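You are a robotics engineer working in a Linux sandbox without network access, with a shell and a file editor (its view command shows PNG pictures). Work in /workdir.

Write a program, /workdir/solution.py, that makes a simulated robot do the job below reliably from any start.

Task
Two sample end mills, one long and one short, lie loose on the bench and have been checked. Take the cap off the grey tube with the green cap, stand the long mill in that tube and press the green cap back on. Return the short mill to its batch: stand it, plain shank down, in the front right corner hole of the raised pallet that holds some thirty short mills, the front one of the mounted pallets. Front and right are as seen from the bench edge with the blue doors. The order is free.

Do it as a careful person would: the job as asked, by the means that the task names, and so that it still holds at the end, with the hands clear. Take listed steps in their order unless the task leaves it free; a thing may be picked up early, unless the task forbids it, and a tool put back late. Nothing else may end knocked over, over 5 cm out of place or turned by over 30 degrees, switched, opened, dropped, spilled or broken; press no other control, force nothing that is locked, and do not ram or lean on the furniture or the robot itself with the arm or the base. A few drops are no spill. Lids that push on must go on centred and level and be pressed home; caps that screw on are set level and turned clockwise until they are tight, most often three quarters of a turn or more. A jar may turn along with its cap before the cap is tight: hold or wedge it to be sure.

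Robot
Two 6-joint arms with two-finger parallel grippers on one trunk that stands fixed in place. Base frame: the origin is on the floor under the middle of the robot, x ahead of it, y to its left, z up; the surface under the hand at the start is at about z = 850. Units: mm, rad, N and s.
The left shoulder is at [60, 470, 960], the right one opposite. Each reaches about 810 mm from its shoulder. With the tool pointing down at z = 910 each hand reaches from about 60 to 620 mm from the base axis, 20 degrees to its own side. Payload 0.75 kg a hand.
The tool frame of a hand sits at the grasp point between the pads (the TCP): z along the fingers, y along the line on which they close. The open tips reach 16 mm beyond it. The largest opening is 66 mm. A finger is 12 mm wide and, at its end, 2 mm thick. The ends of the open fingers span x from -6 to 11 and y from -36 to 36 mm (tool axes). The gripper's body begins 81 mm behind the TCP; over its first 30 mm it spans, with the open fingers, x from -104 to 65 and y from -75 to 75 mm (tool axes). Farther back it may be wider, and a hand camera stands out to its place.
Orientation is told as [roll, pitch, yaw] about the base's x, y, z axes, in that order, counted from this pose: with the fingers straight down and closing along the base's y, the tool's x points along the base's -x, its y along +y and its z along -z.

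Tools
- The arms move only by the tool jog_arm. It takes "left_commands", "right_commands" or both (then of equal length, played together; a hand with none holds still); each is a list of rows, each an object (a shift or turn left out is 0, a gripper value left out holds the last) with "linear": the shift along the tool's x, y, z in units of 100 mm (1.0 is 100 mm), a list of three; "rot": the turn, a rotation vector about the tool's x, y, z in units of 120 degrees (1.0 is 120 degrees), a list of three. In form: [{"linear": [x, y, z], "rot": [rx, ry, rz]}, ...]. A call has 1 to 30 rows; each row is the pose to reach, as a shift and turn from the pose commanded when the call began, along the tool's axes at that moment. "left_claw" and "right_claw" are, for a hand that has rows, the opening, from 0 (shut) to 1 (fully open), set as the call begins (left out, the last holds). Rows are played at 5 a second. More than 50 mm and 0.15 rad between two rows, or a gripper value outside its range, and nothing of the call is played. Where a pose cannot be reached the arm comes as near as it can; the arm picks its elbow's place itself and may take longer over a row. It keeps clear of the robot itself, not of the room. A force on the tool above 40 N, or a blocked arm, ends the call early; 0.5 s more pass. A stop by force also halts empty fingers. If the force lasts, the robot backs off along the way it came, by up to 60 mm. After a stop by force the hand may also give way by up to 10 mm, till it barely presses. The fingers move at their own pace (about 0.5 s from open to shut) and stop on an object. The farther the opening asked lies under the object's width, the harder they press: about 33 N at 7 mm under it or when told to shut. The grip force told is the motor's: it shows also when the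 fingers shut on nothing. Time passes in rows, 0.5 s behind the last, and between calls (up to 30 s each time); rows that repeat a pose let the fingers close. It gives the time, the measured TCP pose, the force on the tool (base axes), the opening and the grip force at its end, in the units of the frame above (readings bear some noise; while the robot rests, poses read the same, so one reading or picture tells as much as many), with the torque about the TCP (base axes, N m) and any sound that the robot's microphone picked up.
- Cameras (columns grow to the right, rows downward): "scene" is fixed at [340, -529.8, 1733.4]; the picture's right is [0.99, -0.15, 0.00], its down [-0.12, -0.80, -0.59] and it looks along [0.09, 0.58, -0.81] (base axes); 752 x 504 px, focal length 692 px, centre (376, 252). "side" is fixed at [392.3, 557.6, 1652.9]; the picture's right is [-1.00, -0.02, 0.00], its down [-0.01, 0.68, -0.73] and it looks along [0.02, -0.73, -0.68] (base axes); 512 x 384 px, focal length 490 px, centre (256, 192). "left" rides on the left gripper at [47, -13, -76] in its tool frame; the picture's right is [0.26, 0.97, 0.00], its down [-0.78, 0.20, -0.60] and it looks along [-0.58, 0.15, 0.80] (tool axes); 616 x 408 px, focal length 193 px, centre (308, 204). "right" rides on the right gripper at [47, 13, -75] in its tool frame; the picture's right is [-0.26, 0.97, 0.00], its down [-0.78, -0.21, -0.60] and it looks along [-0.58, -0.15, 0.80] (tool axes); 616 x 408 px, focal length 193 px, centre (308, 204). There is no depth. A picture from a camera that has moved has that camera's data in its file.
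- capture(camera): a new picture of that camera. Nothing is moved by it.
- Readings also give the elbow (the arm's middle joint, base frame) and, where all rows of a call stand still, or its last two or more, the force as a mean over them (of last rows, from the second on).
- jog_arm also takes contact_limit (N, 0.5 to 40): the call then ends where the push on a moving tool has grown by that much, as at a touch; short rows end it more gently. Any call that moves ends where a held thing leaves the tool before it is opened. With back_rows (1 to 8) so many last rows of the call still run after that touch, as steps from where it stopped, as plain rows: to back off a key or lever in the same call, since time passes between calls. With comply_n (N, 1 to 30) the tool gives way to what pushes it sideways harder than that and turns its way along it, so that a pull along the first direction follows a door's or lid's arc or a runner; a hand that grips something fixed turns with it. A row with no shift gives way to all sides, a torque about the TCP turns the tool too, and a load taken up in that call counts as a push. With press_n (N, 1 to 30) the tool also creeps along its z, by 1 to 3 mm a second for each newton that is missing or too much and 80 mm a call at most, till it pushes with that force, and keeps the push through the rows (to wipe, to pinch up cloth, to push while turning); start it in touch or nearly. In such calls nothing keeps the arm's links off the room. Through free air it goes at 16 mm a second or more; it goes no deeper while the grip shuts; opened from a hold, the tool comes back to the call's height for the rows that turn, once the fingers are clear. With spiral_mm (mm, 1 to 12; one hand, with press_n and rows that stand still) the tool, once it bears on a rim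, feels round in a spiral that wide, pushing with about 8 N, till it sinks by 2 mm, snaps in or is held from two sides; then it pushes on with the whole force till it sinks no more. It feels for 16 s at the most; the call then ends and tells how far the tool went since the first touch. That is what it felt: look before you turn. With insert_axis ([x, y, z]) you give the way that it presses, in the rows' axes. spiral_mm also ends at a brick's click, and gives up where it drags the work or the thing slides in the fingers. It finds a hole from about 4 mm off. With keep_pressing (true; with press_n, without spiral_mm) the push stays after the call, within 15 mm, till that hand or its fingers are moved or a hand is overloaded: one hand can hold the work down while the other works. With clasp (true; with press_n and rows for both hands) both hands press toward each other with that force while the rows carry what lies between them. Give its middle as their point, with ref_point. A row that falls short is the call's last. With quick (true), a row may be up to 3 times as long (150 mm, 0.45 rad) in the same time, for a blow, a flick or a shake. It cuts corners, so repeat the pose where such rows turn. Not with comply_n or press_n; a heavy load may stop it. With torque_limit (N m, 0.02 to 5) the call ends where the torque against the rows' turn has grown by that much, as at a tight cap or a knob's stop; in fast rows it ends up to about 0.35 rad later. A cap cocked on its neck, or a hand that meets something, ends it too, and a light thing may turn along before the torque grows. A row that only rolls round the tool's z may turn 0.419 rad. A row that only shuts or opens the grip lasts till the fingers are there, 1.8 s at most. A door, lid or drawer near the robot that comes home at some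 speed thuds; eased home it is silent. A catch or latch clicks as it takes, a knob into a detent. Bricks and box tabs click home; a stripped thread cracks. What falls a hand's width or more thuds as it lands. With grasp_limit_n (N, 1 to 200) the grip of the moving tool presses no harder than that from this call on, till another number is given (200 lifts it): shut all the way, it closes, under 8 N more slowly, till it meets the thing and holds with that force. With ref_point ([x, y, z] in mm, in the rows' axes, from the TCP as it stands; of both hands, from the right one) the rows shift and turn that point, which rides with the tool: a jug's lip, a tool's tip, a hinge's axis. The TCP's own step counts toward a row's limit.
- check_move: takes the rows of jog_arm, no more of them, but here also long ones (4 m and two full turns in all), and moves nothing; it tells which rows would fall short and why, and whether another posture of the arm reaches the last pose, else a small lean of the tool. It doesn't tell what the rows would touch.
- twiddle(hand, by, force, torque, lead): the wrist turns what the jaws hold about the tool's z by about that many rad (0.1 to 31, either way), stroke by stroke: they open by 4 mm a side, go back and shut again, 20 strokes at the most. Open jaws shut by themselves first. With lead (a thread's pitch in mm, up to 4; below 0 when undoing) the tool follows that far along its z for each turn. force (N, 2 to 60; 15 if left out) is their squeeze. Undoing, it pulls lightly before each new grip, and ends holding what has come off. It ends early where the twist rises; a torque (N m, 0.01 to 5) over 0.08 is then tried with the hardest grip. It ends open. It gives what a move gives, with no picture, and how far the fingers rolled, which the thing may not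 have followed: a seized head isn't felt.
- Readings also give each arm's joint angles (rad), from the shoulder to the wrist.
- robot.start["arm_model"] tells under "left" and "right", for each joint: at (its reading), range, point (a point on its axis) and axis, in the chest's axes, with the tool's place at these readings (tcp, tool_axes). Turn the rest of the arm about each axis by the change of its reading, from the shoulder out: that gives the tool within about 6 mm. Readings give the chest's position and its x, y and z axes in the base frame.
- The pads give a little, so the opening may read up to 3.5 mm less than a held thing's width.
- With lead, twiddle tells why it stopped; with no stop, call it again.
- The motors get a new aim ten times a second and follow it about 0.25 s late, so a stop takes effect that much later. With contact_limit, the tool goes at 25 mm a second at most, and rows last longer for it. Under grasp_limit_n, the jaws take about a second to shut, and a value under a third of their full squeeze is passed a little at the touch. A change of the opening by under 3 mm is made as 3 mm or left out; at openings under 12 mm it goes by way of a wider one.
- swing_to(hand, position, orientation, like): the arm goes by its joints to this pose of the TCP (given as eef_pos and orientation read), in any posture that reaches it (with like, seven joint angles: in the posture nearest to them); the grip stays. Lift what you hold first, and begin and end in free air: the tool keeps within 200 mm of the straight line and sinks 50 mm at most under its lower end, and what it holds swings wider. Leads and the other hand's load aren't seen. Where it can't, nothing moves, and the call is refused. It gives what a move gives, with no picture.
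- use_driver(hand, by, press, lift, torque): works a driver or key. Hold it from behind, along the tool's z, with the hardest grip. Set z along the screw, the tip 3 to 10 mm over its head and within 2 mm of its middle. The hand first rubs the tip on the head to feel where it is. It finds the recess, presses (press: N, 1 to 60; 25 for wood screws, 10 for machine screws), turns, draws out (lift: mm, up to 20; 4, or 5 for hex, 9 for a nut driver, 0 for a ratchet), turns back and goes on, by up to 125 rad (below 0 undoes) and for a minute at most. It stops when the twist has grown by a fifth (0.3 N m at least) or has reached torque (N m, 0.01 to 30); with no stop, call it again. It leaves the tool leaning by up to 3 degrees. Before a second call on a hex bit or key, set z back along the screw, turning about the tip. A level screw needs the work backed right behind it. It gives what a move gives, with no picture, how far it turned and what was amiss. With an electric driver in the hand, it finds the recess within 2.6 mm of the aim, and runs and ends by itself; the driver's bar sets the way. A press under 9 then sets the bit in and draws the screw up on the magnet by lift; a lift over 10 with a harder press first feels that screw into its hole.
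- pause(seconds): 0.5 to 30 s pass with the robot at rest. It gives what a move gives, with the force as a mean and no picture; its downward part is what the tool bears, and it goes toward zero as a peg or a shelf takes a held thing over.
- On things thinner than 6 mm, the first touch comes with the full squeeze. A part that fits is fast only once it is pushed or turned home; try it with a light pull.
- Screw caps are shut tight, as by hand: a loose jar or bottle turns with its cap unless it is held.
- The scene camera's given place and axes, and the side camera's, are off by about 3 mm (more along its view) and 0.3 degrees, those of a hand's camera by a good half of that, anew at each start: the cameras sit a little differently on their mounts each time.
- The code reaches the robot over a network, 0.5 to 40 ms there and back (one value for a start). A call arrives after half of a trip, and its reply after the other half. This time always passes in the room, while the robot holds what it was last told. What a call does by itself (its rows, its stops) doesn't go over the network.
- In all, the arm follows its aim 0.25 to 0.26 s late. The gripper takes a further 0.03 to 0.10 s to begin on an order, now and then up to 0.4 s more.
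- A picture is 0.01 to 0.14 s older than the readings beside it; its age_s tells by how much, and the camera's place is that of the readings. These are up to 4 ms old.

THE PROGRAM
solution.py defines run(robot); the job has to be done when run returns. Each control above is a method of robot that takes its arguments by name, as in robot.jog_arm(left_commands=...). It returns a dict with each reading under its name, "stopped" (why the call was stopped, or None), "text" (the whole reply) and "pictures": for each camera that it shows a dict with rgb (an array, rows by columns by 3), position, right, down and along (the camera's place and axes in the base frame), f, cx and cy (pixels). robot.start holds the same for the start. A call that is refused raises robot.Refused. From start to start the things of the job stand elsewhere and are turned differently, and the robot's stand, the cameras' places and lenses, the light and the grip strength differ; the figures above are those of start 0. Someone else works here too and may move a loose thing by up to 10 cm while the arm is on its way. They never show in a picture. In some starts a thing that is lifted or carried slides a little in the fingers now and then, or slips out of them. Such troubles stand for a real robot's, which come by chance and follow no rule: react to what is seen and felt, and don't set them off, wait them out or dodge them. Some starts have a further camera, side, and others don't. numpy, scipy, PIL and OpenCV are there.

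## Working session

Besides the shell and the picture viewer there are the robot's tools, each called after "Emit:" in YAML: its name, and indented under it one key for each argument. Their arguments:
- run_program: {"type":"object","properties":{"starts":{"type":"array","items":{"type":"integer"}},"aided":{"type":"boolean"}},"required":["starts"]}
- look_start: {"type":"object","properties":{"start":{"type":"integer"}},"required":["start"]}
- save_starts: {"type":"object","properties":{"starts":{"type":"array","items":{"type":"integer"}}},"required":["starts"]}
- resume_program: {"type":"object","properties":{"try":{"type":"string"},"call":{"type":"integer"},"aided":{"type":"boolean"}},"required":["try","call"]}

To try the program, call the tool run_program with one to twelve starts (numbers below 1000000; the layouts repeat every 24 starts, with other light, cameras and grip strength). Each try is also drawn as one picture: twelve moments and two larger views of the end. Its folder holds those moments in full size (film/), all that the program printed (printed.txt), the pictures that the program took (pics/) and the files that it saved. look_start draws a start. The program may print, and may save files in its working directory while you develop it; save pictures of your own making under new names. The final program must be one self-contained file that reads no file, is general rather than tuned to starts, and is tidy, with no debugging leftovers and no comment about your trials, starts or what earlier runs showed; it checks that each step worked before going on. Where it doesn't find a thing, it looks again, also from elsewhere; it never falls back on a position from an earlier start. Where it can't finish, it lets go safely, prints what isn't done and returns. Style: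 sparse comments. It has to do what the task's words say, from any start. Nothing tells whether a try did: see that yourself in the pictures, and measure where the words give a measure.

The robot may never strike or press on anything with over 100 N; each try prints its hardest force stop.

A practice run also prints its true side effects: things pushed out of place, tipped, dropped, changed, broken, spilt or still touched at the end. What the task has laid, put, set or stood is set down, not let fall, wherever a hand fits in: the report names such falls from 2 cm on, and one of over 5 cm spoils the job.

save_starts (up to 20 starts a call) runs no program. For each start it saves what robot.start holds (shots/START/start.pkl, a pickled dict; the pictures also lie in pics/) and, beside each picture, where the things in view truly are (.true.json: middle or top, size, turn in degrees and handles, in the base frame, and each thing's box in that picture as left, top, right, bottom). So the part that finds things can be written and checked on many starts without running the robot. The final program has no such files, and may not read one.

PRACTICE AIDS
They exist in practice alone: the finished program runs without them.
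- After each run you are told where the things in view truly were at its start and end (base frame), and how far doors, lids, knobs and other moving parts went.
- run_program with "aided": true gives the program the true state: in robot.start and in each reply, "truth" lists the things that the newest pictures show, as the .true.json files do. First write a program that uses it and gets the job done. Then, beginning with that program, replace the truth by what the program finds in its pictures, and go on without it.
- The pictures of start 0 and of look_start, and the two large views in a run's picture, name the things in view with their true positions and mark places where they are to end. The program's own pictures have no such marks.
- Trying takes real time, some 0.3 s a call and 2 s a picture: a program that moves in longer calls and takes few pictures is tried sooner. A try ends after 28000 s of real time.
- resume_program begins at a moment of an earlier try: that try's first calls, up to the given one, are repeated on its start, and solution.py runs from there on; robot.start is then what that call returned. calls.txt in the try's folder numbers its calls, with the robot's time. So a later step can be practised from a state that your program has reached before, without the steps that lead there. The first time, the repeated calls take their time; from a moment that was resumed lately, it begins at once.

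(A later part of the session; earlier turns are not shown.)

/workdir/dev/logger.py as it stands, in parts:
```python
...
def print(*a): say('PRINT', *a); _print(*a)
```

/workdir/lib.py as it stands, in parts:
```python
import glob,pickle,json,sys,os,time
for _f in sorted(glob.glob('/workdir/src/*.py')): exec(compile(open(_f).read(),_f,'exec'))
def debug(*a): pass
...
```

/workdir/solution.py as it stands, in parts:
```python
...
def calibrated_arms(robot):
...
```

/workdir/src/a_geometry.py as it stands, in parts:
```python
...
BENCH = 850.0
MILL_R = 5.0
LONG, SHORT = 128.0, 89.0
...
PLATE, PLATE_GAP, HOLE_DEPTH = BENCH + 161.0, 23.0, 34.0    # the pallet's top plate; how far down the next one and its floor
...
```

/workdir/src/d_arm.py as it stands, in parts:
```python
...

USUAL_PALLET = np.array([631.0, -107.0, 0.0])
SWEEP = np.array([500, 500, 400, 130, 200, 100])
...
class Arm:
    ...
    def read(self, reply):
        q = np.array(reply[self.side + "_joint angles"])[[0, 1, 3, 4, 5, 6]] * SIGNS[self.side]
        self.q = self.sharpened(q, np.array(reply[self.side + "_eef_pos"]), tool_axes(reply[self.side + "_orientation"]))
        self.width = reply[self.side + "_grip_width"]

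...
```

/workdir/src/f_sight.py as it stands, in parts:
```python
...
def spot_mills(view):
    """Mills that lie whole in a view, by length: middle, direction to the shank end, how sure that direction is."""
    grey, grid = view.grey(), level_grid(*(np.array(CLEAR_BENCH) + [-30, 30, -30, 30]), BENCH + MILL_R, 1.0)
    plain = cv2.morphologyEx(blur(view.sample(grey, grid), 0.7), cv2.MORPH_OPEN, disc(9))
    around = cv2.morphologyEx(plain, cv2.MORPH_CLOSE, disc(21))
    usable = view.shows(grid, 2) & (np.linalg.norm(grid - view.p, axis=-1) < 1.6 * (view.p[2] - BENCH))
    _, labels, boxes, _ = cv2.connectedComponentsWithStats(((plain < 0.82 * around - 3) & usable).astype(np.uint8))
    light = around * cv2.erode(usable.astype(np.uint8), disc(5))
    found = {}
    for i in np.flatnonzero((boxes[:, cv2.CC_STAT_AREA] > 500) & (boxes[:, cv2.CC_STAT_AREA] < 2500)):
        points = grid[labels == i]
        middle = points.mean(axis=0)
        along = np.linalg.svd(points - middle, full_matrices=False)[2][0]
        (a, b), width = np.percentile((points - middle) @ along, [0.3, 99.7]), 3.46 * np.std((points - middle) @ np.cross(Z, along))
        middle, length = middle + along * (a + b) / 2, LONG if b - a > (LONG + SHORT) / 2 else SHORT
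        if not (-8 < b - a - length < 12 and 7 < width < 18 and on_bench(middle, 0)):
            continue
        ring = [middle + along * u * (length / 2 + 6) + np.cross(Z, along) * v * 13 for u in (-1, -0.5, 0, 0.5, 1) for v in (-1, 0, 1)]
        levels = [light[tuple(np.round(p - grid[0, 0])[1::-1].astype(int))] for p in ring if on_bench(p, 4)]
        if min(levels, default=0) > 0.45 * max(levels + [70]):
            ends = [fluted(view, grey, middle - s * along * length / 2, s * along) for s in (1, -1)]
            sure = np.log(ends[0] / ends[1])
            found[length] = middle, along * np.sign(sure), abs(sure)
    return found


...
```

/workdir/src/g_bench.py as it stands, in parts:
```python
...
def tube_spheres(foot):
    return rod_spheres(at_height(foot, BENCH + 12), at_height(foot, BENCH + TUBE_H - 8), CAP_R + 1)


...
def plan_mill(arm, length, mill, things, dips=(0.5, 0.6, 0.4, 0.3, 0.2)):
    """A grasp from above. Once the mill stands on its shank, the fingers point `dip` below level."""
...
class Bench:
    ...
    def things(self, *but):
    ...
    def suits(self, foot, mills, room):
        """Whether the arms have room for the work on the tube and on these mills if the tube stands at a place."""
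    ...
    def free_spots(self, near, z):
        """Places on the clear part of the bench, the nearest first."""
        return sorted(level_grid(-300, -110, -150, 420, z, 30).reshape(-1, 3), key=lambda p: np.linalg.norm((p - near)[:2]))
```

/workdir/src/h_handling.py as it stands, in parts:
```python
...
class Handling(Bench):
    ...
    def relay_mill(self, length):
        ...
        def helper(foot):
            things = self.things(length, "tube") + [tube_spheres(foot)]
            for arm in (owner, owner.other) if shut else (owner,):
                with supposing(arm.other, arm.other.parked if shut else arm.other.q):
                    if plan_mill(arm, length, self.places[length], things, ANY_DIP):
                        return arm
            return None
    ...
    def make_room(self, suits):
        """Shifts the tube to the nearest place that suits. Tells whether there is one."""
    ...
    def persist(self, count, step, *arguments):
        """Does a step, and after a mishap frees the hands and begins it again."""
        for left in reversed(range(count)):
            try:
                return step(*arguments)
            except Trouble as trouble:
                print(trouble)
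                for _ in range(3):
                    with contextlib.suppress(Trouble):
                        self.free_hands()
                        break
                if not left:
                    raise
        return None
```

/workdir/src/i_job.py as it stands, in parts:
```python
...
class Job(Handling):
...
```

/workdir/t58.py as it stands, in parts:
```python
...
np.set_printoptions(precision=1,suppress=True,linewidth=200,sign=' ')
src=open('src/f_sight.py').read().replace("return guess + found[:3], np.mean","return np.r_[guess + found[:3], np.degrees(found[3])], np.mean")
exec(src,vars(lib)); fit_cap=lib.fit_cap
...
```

View /workdir/v/ends.png

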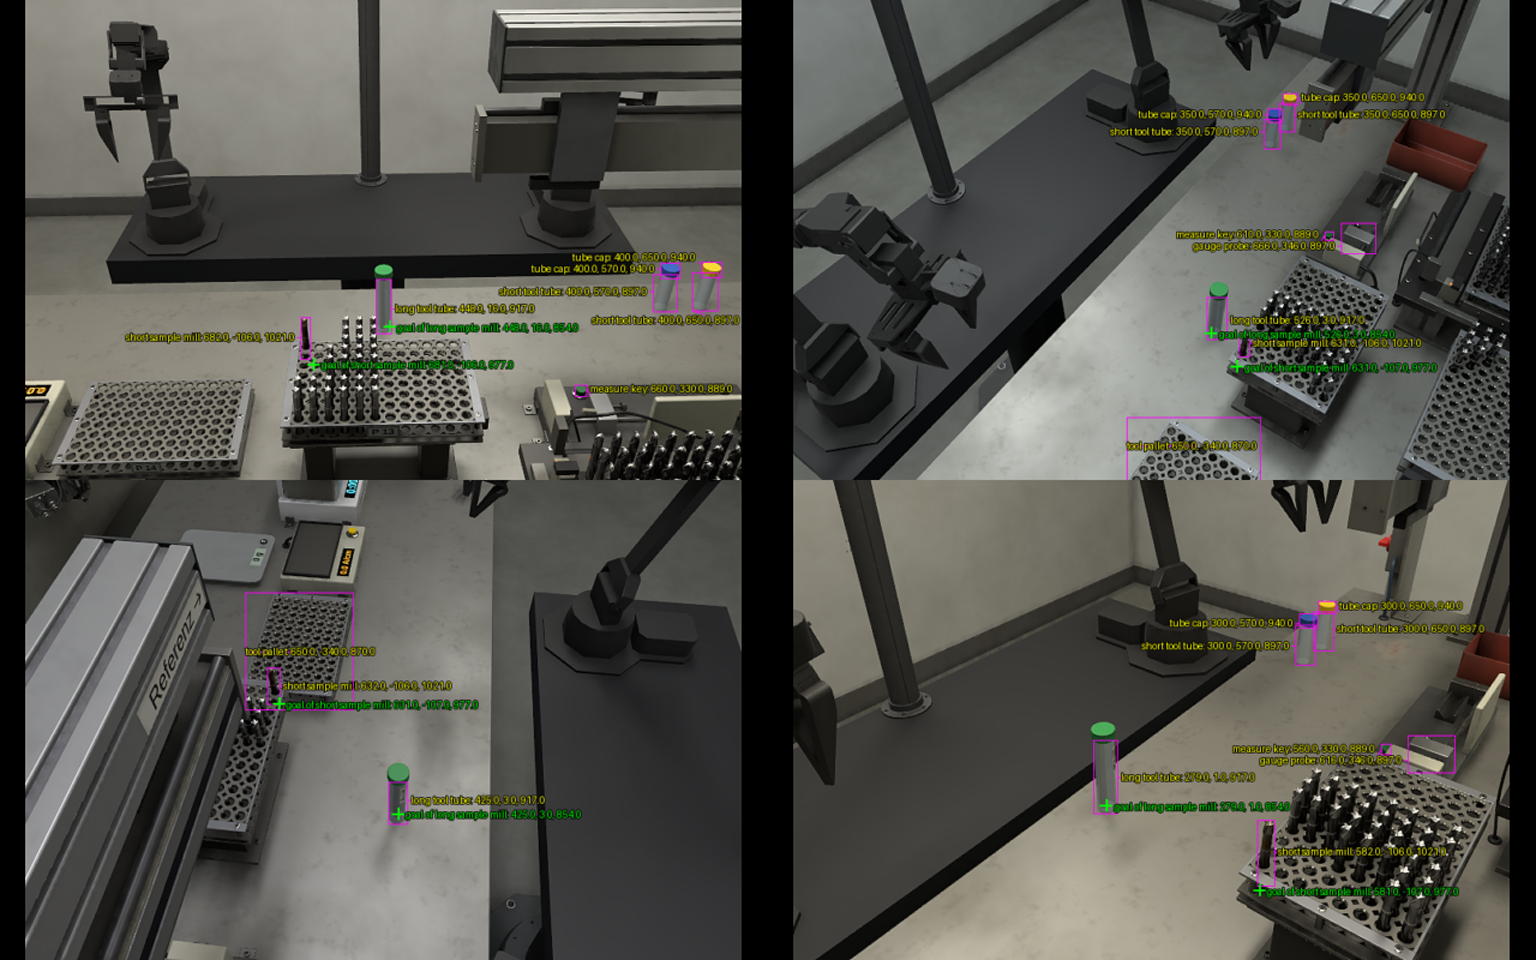

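View /workdir/v/m103.png

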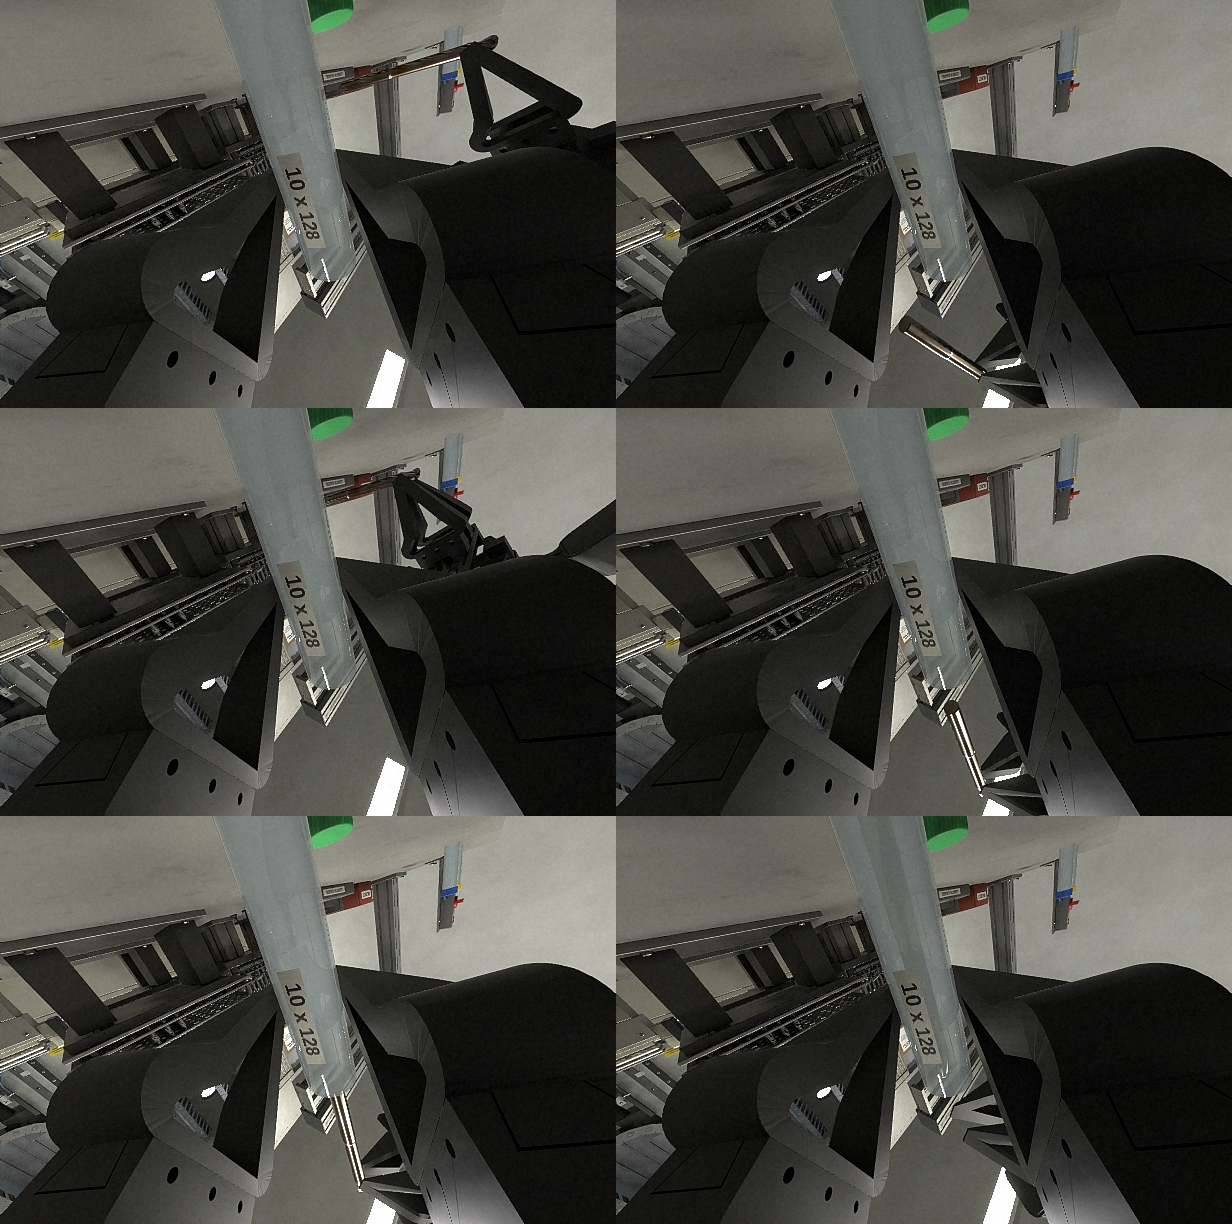

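```bash
cd /workdir && cp solution.py v/solution_run033.py
python - <<'EOF'
import re,glob
def sub(path, old, new, count=1):
    s=open(path).read()
    assert old in s, (path, old)
    open(path,'w').write(s.replace(old,new) if count==0 else s.replace(old,new,count))
sub('src/d_arm.py','USUAL_PALLET = np.array([631.0, -107.0, 0.0])','SEARCH_MIDDLE = np.array([630.0, -110.0, 0.0])    # the pallet is sought round this place of the base frame')
for p in glob.glob('src/*.py'):
    s=open(p).read()
    if 'USUAL_PALLET' in s: open(p,'w').write(s.replace('USUAL_PALLET','SEARCH_MIDDLE'))
sub('src/f_sight.py','''        (a, b), width = np.percentile((points - middle) @ along, [0.3, 99.7]), 3.46 * np.std((points - middle) @ np.cross(Z, along))
''','''        a, b = np.percentile((points - middle) @ along, [0.3, 99.7])
        width = np.sqrt(12) * np.std((points - middle) @ np.cross(Z, along))
''')
sub('src/h_handling.py','print(trouble)','print("Setback: %s." % trouble)')
EOF
grep -n "USUAL_PALLET" -r dev *.py | grep -v solution | head; sed -n '/^def run/,$p' src/i_job.py; awk 'length>124{print FILENAME": "FNR": "length}' src/*.py
```

```text
def run(robot):
    try:
        job = Job(*calibrated_arms(robot))
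    except Trouble as trouble:
        print("Not done: neither mill was put away, since %s." % trouble)
        return
    steps = (("finding the things", job.survey, 2), ("returning the short mill", job.return_short_mill, 6),
             ("packing the long mill", job.pack_long_mill, 2), ("putting the tube back", job.tidy_up, 1),
             ("withdrawing the hands", job.withdraw, 3))
    for name, step, count in steps:
        try:
            job.persist(count, step)
        except Trouble as trouble:
            print("Not done: %s, since %s." % (name, trouble))
        debug("done", name, job)
src/a_geometry.py: 17: 125
src/d_arm.py: 98: 131
src/f_sight.py: 144: 135
src/g_bench.py: 172: 125
src/h_handling.py: 43: 133
src/h_handling.py: 50: 128
src/h_handling.py: 145: 126
src/i_job.py: 95: 126
```

```bash
cd /workdir && for x in a_geometry:17 d_arm:98 f_sight:144 g_bench:172 h_handling:43 h_handling:50 h_handling:145 i_job:95; do f=${x%:*}; n=${x#*:}; echo "$x: $(sed -n ${n}p src/$f.py)"; done; cat dev/full.py | head -40
```

```text
a_geometry:17: PLATE, PLATE_GAP, HOLE_DEPTH = BENCH + 161.0, 23.0, 34.0    # the pallet's top plate; how far down the next one and its floor
d_arm:98:             q = branch[-1] + (aim - branch[-1]) * min(1, self.random.uniform(20, 150) / np.linalg.norm((aim - branch[-1]) * SWEEP))
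f_sight:144:         ring = [middle + along * u * (length / 2 + 6) + np.cross(Z, along) * v * 13 for u in (-1, -0.5, 0, 0.5, 1) for v in (-1, 0, 1)]
g_bench:172:             return [plan_mill(arm, length, self.places[length], things)] if length in mills and length in self.places else []
h_handling:43:     debug("held", arm.holds, hand.local(top + way * end) - arm.tip, np.degrees(way @ hand.R @ np.cross(axis, Y)), score, end - reach)
h_handling:50:     """Brings the held thing's lower end to p. Its top leans to the arm's left by `tilt`, ahead by `nod`. Gives what is left."""
h_handling:145:         for room, angle, spot in itertools.product((20, 8), (0, 0.7, -0.7, 1.4, -1.4), self.free_spots(near, BENCH + MILL_R)):
i_job:95:         if not self.suits(self.places["tube"], (LONG,), 6) and not self.make_room(lambda spot: self.suits(spot, (LONG,), 14)):
_persist = Handling.persist
def persist(self, count, step, *a):
    r = _persist(self, count, step, *a)
    if step.__name__ in ('open_tube', 'insert_long_mill', 'close_tube'): job_ckpt(step.__name__, self)
    return r
Handling.persist = persist
_cal = calibrated_arms
def calibrated_arms(robot):
    left, right = _cal(robot); checkpoint('cal', left, right); say('calibrated'); return left, right
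def main(robot):
    if CK is None: return real_run(robot)
    job = job_of(robot)
    steps = [("finding", job.survey, 2), ("returning", job.return_short_mill, 6), ("open_tube", job.open_tube, 5), ("insert_long", job.insert_long_mill, 6), ("close_tube", job.close_tube, 6), ("putting", job.tidy_up, 1), ("withdrawing", job.withdraw, 3)]
    first = next((i + 1 for i, s in enumerate(steps) if CK['name'].startswith(s[0])), 0)
    for name, step, count in steps[first:]:
        job.persist(count, step); job_ckpt(name, job)
```

```bash
cd /workdir && python - <<'EOF'
def sub(path, old, new):
    s=open(path).read()
    assert s.count(old)==1, (path, old, s.count(old))
    open(path,'w').write(s.replace(old,new))
sub('src/a_geometry.py',"PLATE, PLATE_GAP, HOLE_DEPTH = BENCH + 161.0, 23.0, 34.0    # the pallet's top plate; how far down the next one and its floor",
"PLATE = BENCH + 161.0                 # the pallet's top plate\nPLATE_GAP, HOLE_DEPTH = 23.0, 34.0    # from there down to its second plate, and to its floor")
sub('src/d_arm.py',"""            q = branch[-1] + (aim - branch[-1]) * min(1, self.random.uniform(20, 150) / np.linalg.norm((aim - branch[-1]) * SWEEP))
""","""            step = aim - branch[-1]
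            q = branch[-1] + step * min(1, self.random.uniform(20, 150) / np.linalg.norm(step * SWEEP))
""")
sub('src/f_sight.py',"""        ring = [middle + along * u * (length / 2 + 6) + np.cross(Z, along) * v * 13 for u in (-1, -0.5, 0, 0.5, 1) for v in (-1, 0, 1)]
""","""        ring = [middle + along * u * (length / 2 + 6) + np.cross(Z, along) * v * 13
                for u in (-1, -0.5, 0, 0.5, 1) for v in (-1, 0, 1)]
""")
sub('src/g_bench.py',"""            things = self.things(length, "tube") + [tube_spheres(foot)]
            return [plan_mill(arm, length, self.places[length], things)] if length in mills and length in self.places else []
""","""            if length not in mills or length not in self.places:
                return []
            return [plan_mill(arm, length, self.places[length], self.things(length, "tube") + [tube_spheres(foot)])]
""")
sub('src/h_handling.py','''    """Brings the held thing's lower end to p. Its top leans to the arm's left by `tilt`, ahead by `nod`. Gives what is left."""
''','''    """Brings the held thing's lower end to p, its top leaning to the arm's left by `tilt` and ahead by `nod`.
    Gives what is left of the way."""
''')
sub('src/h_handling.py',"""        for room, angle, spot in itertools.product((20, 8), (0, 0.7, -0.7, 1.4, -1.4), self.free_spots(near, BENCH + MILL_R)):
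""","""        spots = self.free_spots(near, BENCH + MILL_R)
        for room, angle, spot in itertools.product((20, 8), (0, 0.7, -0.7, 1.4, -1.4), spots):
""")
sub('src/i_job.py',"""        if not self.suits(self.places["tube"], (LONG,), 6) and not self.make_room(lambda spot: self.suits(spot, (LONG,), 14)):
""","""        cramped = not self.suits(self.places["tube"], (LONG,), 6)
        if cramped and not self.make_room(lambda spot: self.suits(spot, (LONG,), 14)):
""")
sub('src/i_job.py',"""        job = Job(*calibrated_arms(robot))
    except""","""        job = Job(*calibrated_arms(robot))
        job.persist(2, job.survey)
        debug("done", "finding", job)
    except""")
sub('src/i_job.py',"""    steps = (("finding the things", job.survey, 2), ("returning the short mill", job.return_short_mill, 6),
             ("packing the long mill", job.pack_long_mill, 2), ("putting the tube back", job.tidy_up, 1),
             ("withdrawing the hands", job.withdraw, 3))
""","""    steps = (("returning the short mill", job.return_short_mill, 6), ("packing the long mill", job.pack_long_mill, 2),
             ("putting the tube back", job.tidy_up, 1), ("withdrawing the hands", job.withdraw, 3))
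""")
EOF
python build.py && python lint.py && diff v/solution_run033.py solution.py | grep -c '^[<>]' && grep -n "debug\|open(" solution.py; tail -18 solution.py
```

```text
lines 1732 long []
40
        for arm in (self.left, self.right):
            arm.park(self.things())


def run(robot):
    try:
        job = Job(*calibrated_arms(robot))
        job.persist(2, job.survey)
    except Trouble as trouble:
        print("Not done: neither mill was put away, since %s." % trouble)
        return
    steps = (("returning the short mill", job.return_short_mill, 6), ("packing the long mill", job.pack_long_mill, 2),
             ("putting the tube back", job.tidy_up, 1), ("withdrawing the hands", job.withdraw, 3))
    for name, step, count in steps:
        try:
            job.persist(count, step)
        except Trouble as trouble:
            print("Not done: %s, since %s." % (name, trouble))
```

Emit:
run_program:
  starts: [118,119,120,121,122,123,210,213,227,239,244,250]

```text
start 118: the program ran to its end; ended at 429 s after 352 calls; force stops 0; side effects: none; picture: runs/034_start118/film.png
truly, at the start (base frame, mm): long tool tube middle [521.0, 13.0, 917.0], turned -44.0 degrees; long sample mill middle [341.0, 150.0, 855.0], turned -90.0 degrees; tube top [521.0, 13.0, 854.0], turned -44.0 degrees; short sample mill middle [360.0, -120.0, 855.0], turned -90.0 degrees; front pallet front right hole top [631.0, -107.0, 977.0], turned -90.0 degrees; tube cap middle [521.0, 13.0, 980.0], turned -44.0 degrees; short end mill middle [631.0, -47.0, 1021.0], turned 157.0 degrees; short end mill middle [631.0, -27.0, 1021.0], turned -108.0 degrees; short end mill middle [631.0, -7.0, 1021.0], turned 136.0 degrees; short end mill middle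 [651.0, -46.0, 1021.0], turned -174.0 degrees; short end mill middle [651.0, -27.0, 1021.0], turned 79.0 degrees; short end mill middle [651.0, -7.0, 1021.0], turned 82.0 degrees; short end mill middle [671.0, -47.0, 1021.0], turned -128.0 degrees
truly, at the end (base frame, mm): long tool tube middle [519.0, 10.0, 917.0], turned -44.0 degrees; long sample mill middle [523.0, 15.0, 918.0], turned 48.0 degrees; tube top [519.0, 10.0, 854.0], turned -44.0 degrees; short sample mill middle [631.0, -107.0, 1021.0], turned 122.0 degrees; front pallet front right hole top [631.0, -107.0, 977.0], turned -90.0 degrees; tube cap middle [350.0, 570.0, 940.0], turned -90.0 degrees; measure key middle [610.0, 330.0, 889.0], slid to -0.0 (shut 0.0, open 4.0); gauge probe middle [666.0, 346.0, 897.0], slid to 0.0 (shut 0.0, open 80.0); tool pallet middle [650.0, -340.0, 870.0], turned -90.0 degrees
truly, parts that move: measure key slides from 0 (shut) to 4 (open) mm: -0 at the start, -0 to -0 on the way, -0 at the end; gauge probe slides from 0 (shut) to 80 (open) mm: 0 at the start, 0 to 0 on the way, 0 at the end; pulse key slides from 0 (shut) to 4 (open) mm: -0 at the start, -0 to -0 on the way, -0 at the end

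start 119: the program ran to its end; ended at 417 s after 337 calls; force stops 0; side effects: none; picture: runs/034_start119/film.png
truly, at the start (base frame, mm): long tool tube middle [441.0, -67.0, 917.0], turned 148.0 degrees; long sample mill middle [341.0, 150.0, 855.0], turned -90.0 degrees; tube top [441.0, -67.0, 854.0], turned 148.0 degrees; short sample mill middle [360.0, -120.0, 855.0], turned -90.0 degrees; front pallet front right hole top [631.0, -107.0, 977.0], turned -90.0 degrees; tube cap middle [441.0, -67.0, 980.0], turned 148.0 degrees; short end mill middle [631.0, -7.0, 1021.0], turned 136.0 degrees; short end mill middle [631.0, -27.0, 1021.0], turned -108.0 degrees; short end mill middle [631.0, -47.0, 1021.0], turned 157.0 degrees; short end mill middle [651.0, -7.0, 1021.0], turned 82.0 degrees; short end mill middle [651.0, -27.0, 1021.0], turned 79.0 degrees; short end mill middle [651.0, -46.0, 1021.0], turned -174.0 degrees; short end mill middle [671.0, -7.0, 1021.0], turned 147.0 degrees; short end mill middle [671.0, -27.0, 1021.0], turned 44.0 degrees; short end mill middle [671.0, -47.0, 1021.0], turned -128.0 degrees; short end mill middle [691.0, -7.0, 1021.0], turned 86.0 degrees
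truly, at the end (base frame, mm): long tool tube middle [441.0, -68.0, 917.0], turned 147.0 degrees; long sample mill middle [442.0, -71.0, 918.0], turned 10.0 degrees; tube top [441.0, -68.0, 854.0], turned 147.0 degrees; short sample mill middle [632.0, -106.0, 1021.0], turned 109.0 degrees; front pallet front right hole top [631.0, -107.0, 977.0], turned -90.0 degrees; measure key middle [610.0, 330.0, 889.0], slid to -0.0 (shut 0.0, open 4.0); tube cap middle [441.0, -68.0, 980.0], turned 152.0 degrees; gauge probe middle [666.0, 346.0, 897.0], slid to 0.0 (shut 0.0, open 80.0); tool pallet middle [650.0, -340.0, 870.0], turned -90.0 degrees
truly, parts that move: measure key slides from 0 (shut) to 4 (open) mm: -0 at the start, -0 to -0 on the way, -0 at the end; gauge probe slides from 0 (shut) to 80 (open) mm: 0 at the start, 0 to 0 on the way, 0 at the end; axis carriage slides from 0 (shut) to 490 (open) mm: 0 at the start, 0 to 0 on the way, 0 at the end
Setback: the long mill is not where it was.

start 120: the program ran to its end; ended at 423 s after 337 calls; force stops 0; side effects: none; picture: runs/034_start120/film.png
truly, at the start (base frame, mm): long tool tube middle [453.0, 51.0, 917.0], turned -138.0 degrees; long sample mill middle [341.0, 100.0, 855.0], turned -90.0 degrees; tube top [453.0, 51.0, 854.0], turned -138.0 degrees; short sample mill middle [360.0, -170.0, 855.0], turned -90.0 degrees; front pallet front right hole top [631.0, -157.0, 977.0], turned -90.0 degrees; tube cap middle [453.0, 51.0, 980.0], turned -138.0 degrees; short end mill middle [631.0, -97.0, 1021.0], turned 157.0 degrees; short end mill middle [631.0, -77.0, 1021.0], turned -108.0 degrees; short end mill middle [631.0, -57.0, 1021.0], turned 136.0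 degrees; short end mill middle [651.0, -96.0, 1021.0], turned -174.0 degrees; short end mill middle [651.0, -77.0, 1021.0], turned 79.0 degrees; short end mill middle [651.0, -57.0, 1021.0], turned 82.0 degrees; short end mill middle [671.0, -97.0, 1021.0], turned -128.0 degrees; short end mill middle [671.0, -77.0, 1021.0], turned 44.0 degrees; short end mill middle [671.0, -57.0, 1021.0], turned 147.0 degrees; short end mill middle [691.0, -117.0, 1021.0], turned 159.0 degrees
truly, at the end (base frame, mm): long tool tube middle [452.0, 51.0, 917.0], turned -138.0 degrees; long sample mill middle [454.0, 49.0, 918.0], turned 46.0 degrees; tube top [452.0, 51.0, 854.0], turned -138.0 degrees; short sample mill middle [630.0, -157.0, 1021.0], turned 131.0 degrees; front pallet front right hole top [631.0, -157.0, 977.0], turned -90.0 degrees; tube cap middle [350.0, 520.0, 940.0], turned -90.0 degrees; tube cap middle [350.0, 600.0, 940.0], turned -90.0 degrees; short tool tube middle [350.0, 520.0, 897.0], turned -90.0 degrees; axis carriage middle [554.0, 660.0, 1313.0], slid to 0.0 (shut 0.0, open 490.0); short tool tube middle [350.0, 600.0, 897.0], turned -90.0 degrees; measure key middle [610.0, 280.0, 889.0], slid to -0.0 (shut 0.0, open 4.0); tube cap middle [452.0, 51.0, 980.0], turned -143.0 degrees; tool pallet middle [650.0, -390.0, 870.0], turned -90.0 degrees; gauge probe middle [666.0, 296.0, 897.0], slid to 0.0 (shut 0.0, open 80.0); short end mill middle [631.0, -97.0, 1021.0], turned 157.0 degrees
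truly, parts that move: measure key slides from 0 (shut) to 4 (open) mm: -0 at the start, -0 to -0 on the way, -0 at the end; axis carriage slides from 0 (shut) to 490 (open) mm: 0 at the start, 0 to 0 on the way, 0 at the end; gauge probe slides from 0 (shut) to 80 (open) mm: 0 at the start, 0 to 0 on the way, 0 at the end

start 121: the program ran to its end; ended at 420 s after 338 calls; force stops 0; side effects: none; picture: runs/034_start121/film.png
truly, at the start (base frame, mm): long tool tube middle [420.0, 27.0, 917.0], turned 101.0 degrees; long sample mill middle [291.0, 200.0, 855.0], turned -90.0 degrees; tube top [420.0, 27.0, 854.0], turned 101.0 degrees; short sample mill middle [310.0, -70.0, 855.0], turned -90.0 degrees; front pallet front right hole top [581.0, -57.0, 977.0], turned -90.0 degrees; tube cap middle [420.0, 27.0, 980.0], turned 101.0 degrees; short end mill middle [581.0, 3.0, 1021.0], turned 157.0 degrees; short end mill middle [581.0, 23.0, 1021.0], turned -108.0 degrees; short end mill middle [581.0, 43.0, 1021.0], turned 136.0 degrees; short end mill middle [601.0, 4.0, 1021.0], turned -174.0 degrees; short end mill middle [601.0, 23.0, 1021.0], turned 79.0 degrees; short end mill middle [601.0, 43.0, 1021.0], turned 82.0 degrees; short end mill middle [621.0, 3.0, 1021.0], turned -128.0 degrees; short end mill middle [621.0, 23.0, 1021.0], turned 44.0 degrees; short end mill middle [621.0, 43.0, 1021.0], turned 147.0 degrees; short end mill middle [641.0, -17.0, 1021.0], turned 159.0 degrees
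truly, at the end (base frame, mm): long tool tube middle [421.0, 28.0, 917.0], turned 101.0 degrees; long sample mill middle [420.0, 25.0, 918.0], turned 84.0 degrees; tube top [421.0, 28.0, 854.0], turned 101.0 degrees; short sample mill middle [582.0, -56.0, 1021.0], turned 129.0 degrees; front pallet front right hole top [581.0, -57.0, 977.0], turned -90.0 degrees; tube cap middle [300.0, 620.0, 940.0], turned -90.0 degrees; short tool tube middle [300.0, 620.0, 897.0], turned -90.0 degrees; tube cap middle [300.0, 700.0, 940.0], turned -90.0 degrees; gauge probe middle [616.0, 396.0, 897.0], slid to 0.0 (shut 0.0, open 80.0); pulse key middle [546.0, -625.0, 909.0], slid to -0.0 (shut 0.0, open 4.0); short tool tube middle [300.0, 700.0, 897.0], turned -90.0 degrees; tool pallet middle [600.0, -290.0, 870.0], turned -90.0 degrees; tube cap middle [421.0, 28.0, 980.0], turned 103.0 degrees
truly, parts that move: measure key slides from 0 (shut) to 4 (open) mm: -0 at the start, -0 to -0 on the way, -0 at the end; gauge probe slides from 0 (shut) to 80 (open) mm: 0 at the start, 0 to 0 on the way, 0 at the end; pulse key slides from 0 (shut) to 4 (open) mm: -0 at the start, -0 to -0 on the way, -0 at the end
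Setback: the left arm was stopped: stopped in row 6 (left hand): the held thing left the tool; the commanded pose is now the measured one.

start 122: the program ran to its end; ended at 442 s after 365 calls; force stops 0; side effects: none; picture: runs/034_start122/film.png
truly, at the start (base frame, mm): long tool tube middle [395.0, -66.0, 917.0], turned 96.0 degrees; long sample mill middle [341.0, 100.0, 855.0], turned -90.0 degrees; tube top [395.0, -66.0, 854.0], turned 96.0 degrees; short sample mill middle [360.0, -170.0, 855.0], turned -90.0 degrees; front pallet front right hole top [631.0, -157.0, 977.0], turned -90.0 degrees; tube cap middle [395.0, -66.0, 980.0], turned 96.0 degrees; short end mill middle [631.0, -97.0, 1021.0], turned 157.0 degrees; short end mill middle [631.0, -77.0, 1021.0], turned -108.0 degrees; short end mill middle [631.0, -57.0, 1021.0], turned 136.0 degrees; short end mill middle [651.0, -96.0, 1021.0], turned -174.0 degrees; short end mill middle [651.0, -77.0, 1021.0], turned 79.0 degrees; short end mill middle [651.0, -57.0, 1021.0], turned 82.0 degrees; short end mill middle [671.0, -97.0, 1021.0], turned -128.0 degrees; short end mill middle [671.0, -77.0, 1021.0], turned 44.0 degrees; short end mill middle [671.0, -57.0, 1021.0], turned 147.0 degrees; short end mill middle [691.0, -117.0, 1021.0], turned 159.0 degrees
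truly, at the end (base frame, mm): long tool tube middle [390.0, -63.0, 917.0], turned 94.0 degrees; long sample mill middle [393.0, -65.0, 918.0], turned 34.0 degrees; tube top [390.0, -64.0, 854.0], turned 94.0 degrees; short sample mill middle [630.0, -157.0, 1021.0], turned 9.0 degrees; front pallet front right hole top [631.0, -157.0, 977.0], turned -90.0 degrees; tube cap middle [350.0, 520.0, 940.0], turned -90.0 degrees; tube cap middle [350.0, 600.0, 940.0], turned -90.0 degrees; short tool tube middle [350.0, 520.0, 897.0], turned -90.0 degrees; short tool tube middle [350.0, 600.0, 897.0], turned -90.0 degrees; tube cap middle [391.0, -63.0, 980.0], turned 94.0 degrees; measure key middle [610.0, 280.0, 889.0], slid to -0.0 (shut 0.0, open 4.0); tool pallet middle [650.0, -390.0, 870.0], turned -90.0 degrees; gauge probe middle [666.0, 296.0, 897.0], slid to 0.0 (shut 0.0, open 80.0); short end mill middle [631.0, -97.0, 1021.0], turned 157.0 degrees
truly, parts that move: measure key slides from 0 (shut) to 4 (open) mm: -0 at the start, -0 to -0 on the way, -0 at the end; axis carriage slides from 0 (shut) to 490 (open) mm: 0 at the start, 0 to 0 on the way, 0 at the end; gauge probe slides from 0 (shut) to 80 (open) mm: 0 at the start, 0 to 0 on the way, 0 at the end
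Setback: the short mill is not where it was.

start 123: the program ran to its end; ended at 422 s after 344 calls; force stops 0; side effects: none; picture: runs/034_start123/film.png
truly, at the start (base frame, mm): long tool tube middle [396.0, 20.0, 917.0], turned -120.0 degrees; long sample mill middle [341.0, 150.0, 855.0], turned -90.0 degrees; tube top [396.0, 20.0, 854.0], turned -120.0 degrees; short sample mill middle [361.0, -120.0, 855.0], turned -90.0 degrees; front pallet front right hole top [631.0, -107.0, 977.0], turned -90.0 degrees; tube cap middle [396.0, 20.0, 980.0], turned -120.0 degrees; short end mill middle [631.0, -7.0, 1021.0], turned 136.0 degrees; short end mill middle [631.0, -27.0, 1021.0], turned -108.0 degrees; short end mill middle [631.0, -46.0, 1021.0], turned 157.0 degrees; short end mill middle [651.0, -6.0, 1021.0], turned 82.0 degrees; short end mill middle [651.0, -27.0, 1021.0], turned 79.0 degrees; short end mill middle [651.0, -46.0, 1021.0], turned -174.0 degrees; short end mill middle [671.0, -7.0, 1021.0], turned 147.0 degrees; short end mill middle [671.0, -26.0, 1021.0], turned 44.0 degrees; short end mill middle [671.0, -46.0, 1021.0], turned -128.0 degrees; short end mill middle [691.0, -7.0, 1021.0], turned 86.0 degrees
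truly, at the end (base frame, mm): long tool tube middle [395.0, 17.0, 917.0], turned -118.0 degrees; long sample mill middle [396.0, 15.0, 918.0], turned 40.0 degrees; tube top [395.0, 17.0, 854.0], turned -118.0 degrees; short sample mill middle [631.0, -107.0, 1021.0], turned -175.0 degrees; front pallet front right hole top [631.0, -106.0, 977.0], turned -90.0 degrees; measure key middle [610.0, 330.0, 889.0], slid to -0.0 (shut 0.0, open 4.0); gauge probe middle [666.0, 346.0, 897.0], slid to 0.0 (shut 0.0, open 80.0); tube cap middle [395.0, 17.0, 980.0], turned -121.0 degrees; tool pallet middle [650.0, -340.0, 870.0], turned -90.0 degrees
truly, parts that move: measure key slides from 0 (shut) to 4 (open) mm: -0 at the start, -0 to -0 on the way, -0 at the end; gauge probe slides from 0 (shut) to 80 (open) mm: 0 at the start, 0 to 0 on the way, 0 at the end
Setback: the short mill is not where it was.

start 210: the program ran to its end; ended at 417 s after 332 calls; force stops 0; side effects: none; picture: runs/034_start210/film.png
truly, at the start (base frame, mm): long tool tube middle [525.0, 123.0, 917.0], turned -148.0 degrees; long sample mill middle [391.0, 150.0, 855.0], turned -90.0 degrees; tube top [525.0, 123.0, 854.0], turned -148.0 degrees; short sample mill middle [411.0, -120.0, 855.0], turned -90.0 degrees; front pallet front right hole top [681.0, -107.0, 977.0], turned -90.0 degrees; tube cap middle [525.0, 123.0, 980.0], turned -148.0 degrees; short end mill middle [681.0, -46.0, 1021.0], turned 157.0 degrees; short end mill middle [681.0, -27.0, 1021.0], turned -108.0 degrees
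truly, at the end (base frame, mm): long tool tube middle [528.0, 125.0, 917.0], turned -145.0 degrees; long sample mill middle [525.0, 121.0, 918.0], turned 68.0 degrees; tube top [528.0, 125.0, 854.0], turned -145.0 degrees; short sample mill middle [682.0, -106.0, 1021.0], turned 114.0 degrees; front pallet front right hole top [681.0, -106.0, 977.0], turned -90.0 degrees; tube cap middle [400.0, 570.0, 940.0], turned -90.0 degrees; short tool tube middle [400.0, 570.0, 897.0], turned -90.0 degrees; tube cap middle [400.0, 650.0, 940.0], turned -90.0 degrees; short tool tube middle [400.0, 650.0, 897.0], turned -90.0 degrees; tube cap middle [528.0, 125.0, 980.0], turned -145.0 degrees; measure key middle [660.0, 330.0, 889.0], slid to -0.0 (shut 0.0, open 4.0)
truly, parts that move: measure key slides from 0 (shut) to 4 (open) mm: -0 at the start, -0 to -0 on the way, -0 at the end; axis carriage slides from 0 (shut) to 490 (open) mm: 0 at the start, 0 to 0 on the way, 0 at the end; gauge probe slides from 0 (shut) to 80 (open) mm: 0 at the start, 0 to 0 on the way, 0 at the end

start 213: the program ran to its end; ended at 380 s after 314 calls; force stops 0; side effects: none; picture: runs/034_start213/film.png
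truly, at the start (base frame, mm): long tool tube middle [415.0, -28.0, 917.0], turned -70.0 degrees; long sample mill middle [341.0, 100.0, 855.0], turned -90.0 degrees; tube top [415.0, -28.0, 854.0], turned -70.0 degrees; short sample mill middle [360.0, -170.0, 855.0], turned -90.0 degrees; front pallet front right hole top [631.0, -157.0, 977.0], turned -90.0 degrees; tube cap middle [350.0, 520.0, 940.0], turned -90.0 degrees; tube cap middle [350.0, 600.0, 940.0], turned -90.0 degrees; short tool tube middle [350.0, 520.0, 897.0], turned -90.0 degrees; tube cap middle [415.0, -28.0, 980.0], turned -70.0 degrees; short tool tube middle [350.0, 600.0, 897.0], turned -90.0 degrees; short end mill middle [631.0, -97.0, 1021.0], turned 157.0 degrees; short end mill middle [631.0, -77.0, 1021.0], turned -108.0 degrees; short end mill middle [631.0, -57.0, 1021.0], turned 136.0 degrees; short end mill middle [651.0, -96.0, 1021.0], turned -174.0 degrees; short end mill middle [651.0, -77.0, 1021.0], turned 79.0 degrees; short end mill middle [651.0, -57.0, 1021.0], turned 82.0 degrees
truly, at the end (base frame, mm): long tool tube middle [414.0, -26.0, 917.0], turned -69.0 degrees; long sample mill middle [417.0, -27.0, 918.0], turned 33.0 degrees; tube top [414.0, -26.0, 854.0], turned -69.0 degrees; short sample mill middle [632.0, -157.0, 1021.0], turned 116.0 degrees; front pallet front right hole top [631.0, -157.0, 977.0], turned -90.0 degrees; tube cap middle [350.0, 520.0, 940.0], turned -90.0 degrees; tube cap middle [350.0, 600.0, 940.0], turned -90.0 degrees; short tool tube middle [350.0, 520.0, 897.0], turned -90.0 degrees; short tool tube middle [350.0, 600.0, 897.0], turned -90.0 degrees; measure key middle [610.0, 280.0, 889.0], slid to -0.0 (shut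 0.0, open 4.0); tube cap middle [414.0, -26.0, 980.0], turned -71.0 degrees; tool pallet middle [650.0, -390.0, 870.0], turned -90.0 degrees; gauge probe middle [666.0, 296.0, 897.0], slid to 0.0 (shut 0.0, open 80.0); short end mill middle [631.0, -97.0, 1021.0], turned 157.0 degrees
truly, parts that move: measure key slides from 0 (shut) to 4 (open) mm: -0 at the start, -0 to -0 on the way, -0 at the end; gauge probe slides from 0 (shut) to 80 (open) mm: 0 at the start, 0 to 0 on the way, 0 at the end

start 227: the program ran to its end; ended at 409 s after 335 calls; force stops 0; side effects: none; picture: runs/034_start227/film.png
truly, at the start (base frame, mm): long tool tube middle [520.0, 1.0, 917.0], turned 145.0 degrees; long sample mill middle [341.0, 150.0, 855.0], turned -90.0 degrees; tube top [520.0, 1.0, 854.0], turned 145.0 degrees; short sample mill middle [361.0, -120.0, 855.0], turned -90.0 degrees; front pallet front right hole top [631.0, -107.0, 977.0], turned -90.0 degrees; tube cap middle [520.0, 1.0, 980.0], turned 145.0 degrees; short end mill middle [631.0, -46.0, 1021.0], turned 157.0 degrees; short end mill middle [631.0, -27.0, 1021.0], turned -108.0 degrees; short end mill middle [631.0, -7.0, 1021.0], turned 136.0 degrees; short end mill middle [651.0, -46.0, 1021.0], turned -174.0 degrees; short end mill middle [651.0, -27.0, 1021.0], turned 79.0 degrees; short end mill middle [651.0, -6.0, 1021.0], turned 82.0 degrees; short end mill middle [671.0, -46.0, 1021.0], turned -128.0 degrees; short end mill middle [671.0, -7.0, 1021.0], turned 147.0 degrees; short end mill middle [671.0, -26.0, 1021.0], turned 44.0 degrees; short end mill middle [691.0, -67.0, 1021.0], turned 159.0 degrees
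truly, at the end (base frame, mm): long tool tube middle [519.0, 2.0, 917.0], turned 145.0 degrees; long sample mill middle [522.0, -1.0, 918.0], turned 53.0 degrees; tube top [519.0, 2.0, 854.0], turned 145.0 degrees; short sample mill middle [632.0, -106.0, 1021.0], turned 107.0 degrees; front pallet front right hole top [631.0, -106.0, 977.0], turned -90.0 degrees; tube cap middle [350.0, 570.0, 940.0], turned -90.0 degrees; short tool tube middle [350.0, 570.0, 897.0], turned -90.0 degrees; tube cap middle [350.0, 650.0, 940.0], turned -90.0 degrees; short tool tube middle [350.0, 650.0, 897.0], turned -90.0 degrees; measure key middle [610.0, 330.0, 889.0], slid to -0.0 (shut 0.0, open 4.0); gauge probe middle [666.0, 346.0, 897.0], slid to 0.0 (shut 0.0, open 80.0); tool pallet middle [650.0, -340.0, 870.0], turned -90.0 degrees
truly, parts that move: measure key slides from 0 (shut) to 4 (open) mm: -0 at the start, -0 to -0 on the way, -0 at the end; gauge probe slides from 0 (shut) to 80 (open) mm: 0 at the start, 0 to 0 on the way, 0 at the end; axis carriage slides from 0 (shut) to 490 (open) mm: 0 at the start, 0 to 0 on the way, 0 at the end

start 239: the program ran to its end; ended at 410 s after 325 calls; force stops 0; side effects: none; picture: runs/034_start239/film.png
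truly, at the start (base frame, mm): long tool tube middle [441.0, -67.0, 917.0], turned 148.0 degrees; long sample mill middle [341.0, 150.0, 855.0], turned -90.0 degrees; tube top [441.0, -67.0, 854.0], turned 148.0 degrees; short sample mill middle [360.0, -120.0, 855.0], turned -90.0 degrees; front pallet front right hole top [631.0, -107.0, 977.0], turned -90.0 degrees; tube cap middle [441.0, -67.0, 980.0], turned 148.0 degrees; short end mill middle [631.0, -47.0, 1021.0], turned 157.0 degrees; short end mill middle [631.0, -27.0, 1021.0], turned -108.0 degrees; short end mill middle [631.0, -7.0, 1021.0], turned 136.0 degrees; short end mill middle [651.0, -46.0, 1021.0], turned -174.0 degrees; short end mill middle [651.0, -27.0, 1021.0], turned 79.0 degrees; short end mill middle [651.0, -7.0, 1021.0], turned 82.0 degrees; short end mill middle [671.0, -47.0, 1021.0], turned -128.0 degrees; short end mill middle [671.0, -27.0, 1021.0], turned 44.0 degrees; short end mill middle [691.0, -67.0, 1021.0], turned 159.0 degrees; short end mill middle [671.0, -7.0, 1021.0], turned 147.0 degrees
truly, at the end (base frame, mm): long tool tube middle [438.0, -71.0, 917.0], turned 145.0 degrees; long sample mill middle [439.0, -72.0, 918.0], turned 47.0 degrees; tube top [438.0, -71.0, 854.0], turned 145.0 degrees; short sample mill middle [631.0, -107.0, 1021.0], turned 123.0 degrees; front pallet front right hole top [631.0, -107.0, 977.0], turned -90.0 degrees; tube cap middle [350.0, 570.0, 940.0], turned -90.0 degrees; short tool tube middle [350.0, 570.0, 897.0], turned -90.0 degrees; tube cap middle [350.0, 650.0, 940.0], turned -90.0 degrees; short tool tube middle [350.0, 650.0, 897.0], turned -90.0 degrees; measure key middle [610.0, 330.0, 889.0], slid to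 -0.0 (shut 0.0, open 4.0); tube cap middle [438.0, -71.0, 980.0], turned 145.0 degrees; gauge probe middle [666.0, 346.0, 897.0], slid to 0.0 (shut 0.0, open 80.0); tool pallet middle [650.0, -340.0, 870.0], turned -90.0 degrees
truly, parts that move: measure key slides from 0 (shut) to 4 (open) mm: -0 at the start, -0 to -0 on the way, -0 at the end; gauge probe slides from 0 (shut) to 80 (open) mm: 0 at the start, 0 to 0 on the way, 0 at the end

start 244: the program ran to its end; ended at 425 s after 334 calls; force stops 0; side effects: none; picture: runs/034_start244/film.png
truly, at the start (base frame, mm): long tool tube middle [367.0, -61.0, 917.0], turned 101.0 degrees; long sample mill middle [341.0, 150.0, 855.0], turned -90.0 degrees; tube top [367.0, -61.0, 854.0], turned 101.0 degrees; short sample mill middle [360.0, -120.0, 855.0], turned -90.0 degrees; front pallet front right hole top [631.0, -107.0, 977.0], turned -90.0 degrees; tube cap middle [367.0, -61.0, 980.0], turned 101.0 degrees; tube cap middle [350.0, 570.0, 940.0], turned -90.0 degrees; tube cap middle [350.0, 650.0, 940.0], turned -90.0 degrees; short tool tube middle [350.0, 570.0, 897.0], turned -90.0 degrees; short tool tube middle [350.0, 650.0, 897.0], turned -90.0 degrees; short end mill middle [631.0, -47.0, 1021.0], turned 157.0 degrees; short end mill middle [631.0, -27.0, 1021.0], turned -108.0 degrees; short end mill middle [631.0, -7.0, 1021.0], turned 136.0 degrees; short end mill middle [651.0, -46.0, 1021.0], turned -174.0 degrees; measure key middle [610.0, 330.0, 889.0], slid to -0.0 (shut 0.0, open 4.0); short end mill middle [651.0, -27.0, 1021.0], turned 79.0 degrees
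truly, at the end (base frame, mm): long tool tube middle [370.0, -61.0, 917.0], turned 101.0 degrees; long sample mill middle [368.0, -65.0, 918.0], turned 32.0 degrees; tube top [370.0, -61.0, 854.0], turned 101.0 degrees; short sample mill middle [631.0, -106.0, 1021.0], turned 119.0 degrees; front pallet front right hole top [631.0, -107.0, 977.0], turned -90.0 degrees; measure key middle [610.0, 330.0, 889.0], slid to -0.0 (shut 0.0, open 4.0); tube cap middle [370.0, -61.0, 980.0], turned 99.0 degrees; gauge probe middle [666.0, 346.0, 897.0], slid to 0.0 (shut 0.0, open 80.0); tool pallet middle [650.0, -340.0, 870.0], turned -90.0 degrees
truly, parts that move: measure key slides from 0 (shut) to 4 (open) mm: -0 at the start, -0 to -0 on the way, -0 at the end; gauge probe slides from 0 (shut) to 80 (open) mm: 0 at the start, 0 to 0 on the way, 0 at the end; axis carriage slides from 0 (shut) to 490 (open) mm: 0 at the start, 0 to 0 on the way, 0 at the end

start 250: the program ran to its end; ended at 434 s after 357 calls; force stops 0; side effects: none; picture: runs/034_start250/film.png
truly, at the start (base frame, mm): long tool tube middle [450.0, 17.0, 917.0], turned -41.0 degrees; long sample mill middle [391.0, 150.0, 855.0], turned -90.0 degrees; tube top [450.0, 17.0, 854.0], turned -41.0 degrees; short sample mill middle [410.0, -120.0, 855.0], turned -90.0 degrees; front pallet front right hole top [681.0, -107.0, 977.0], turned -90.0 degrees; tube cap middle [450.0, 17.0, 980.0], turned -41.0 degrees; short end mill middle [681.0, -47.0, 1021.0], turned 157.0 degrees; short end mill middle [681.0, -27.0, 1021.0], turned -108.0 degrees; short end mill middle [681.0, -7.0, 1021.0], turned 136.0 degrees; short end mill middle [701.0, -46.0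, 1021.0], turned -174.0 degrees
truly, at the end (base frame, mm): long tool tube middle [451.0, 20.0, 917.0], turned -42.0 degrees; long sample mill middle [450.0, 16.0, 918.0], turned 49.0 degrees; tube top [451.0, 20.0, 854.0], turned -42.0 degrees; short sample mill middle [681.0, -107.0, 1021.0], turned -63.0 degrees; front pallet front right hole top [681.0, -107.0, 977.0], turned -90.0 degrees; tube cap middle [400.0, 570.0, 940.0], turned -90.0 degrees; short tool tube middle [400.0, 570.0, 897.0], turned -90.0 degrees; tube cap middle [400.0, 650.0, 940.0], turned -90.0 degrees; short tool tube middle [400.0, 650.0, 897.0], turned -90.0 degrees; measure key middle [660.0, 330.0, 889.0], slid to -0.0 (shut 0.0, open 4.0); tube cap middle [451.0, 20.0, 980.0], turned -41.0 degrees
truly, parts that move: measure key slides from 0 (shut) to 4 (open) mm: -0 at the start, -0 to -0 on the way, -0 at the end; gauge probe slides from 0 (shut) to 80 (open) mm: 0 at the start, 0 to 0 on the way, 0 at the end
Setback: the short mill is not where it was.
```

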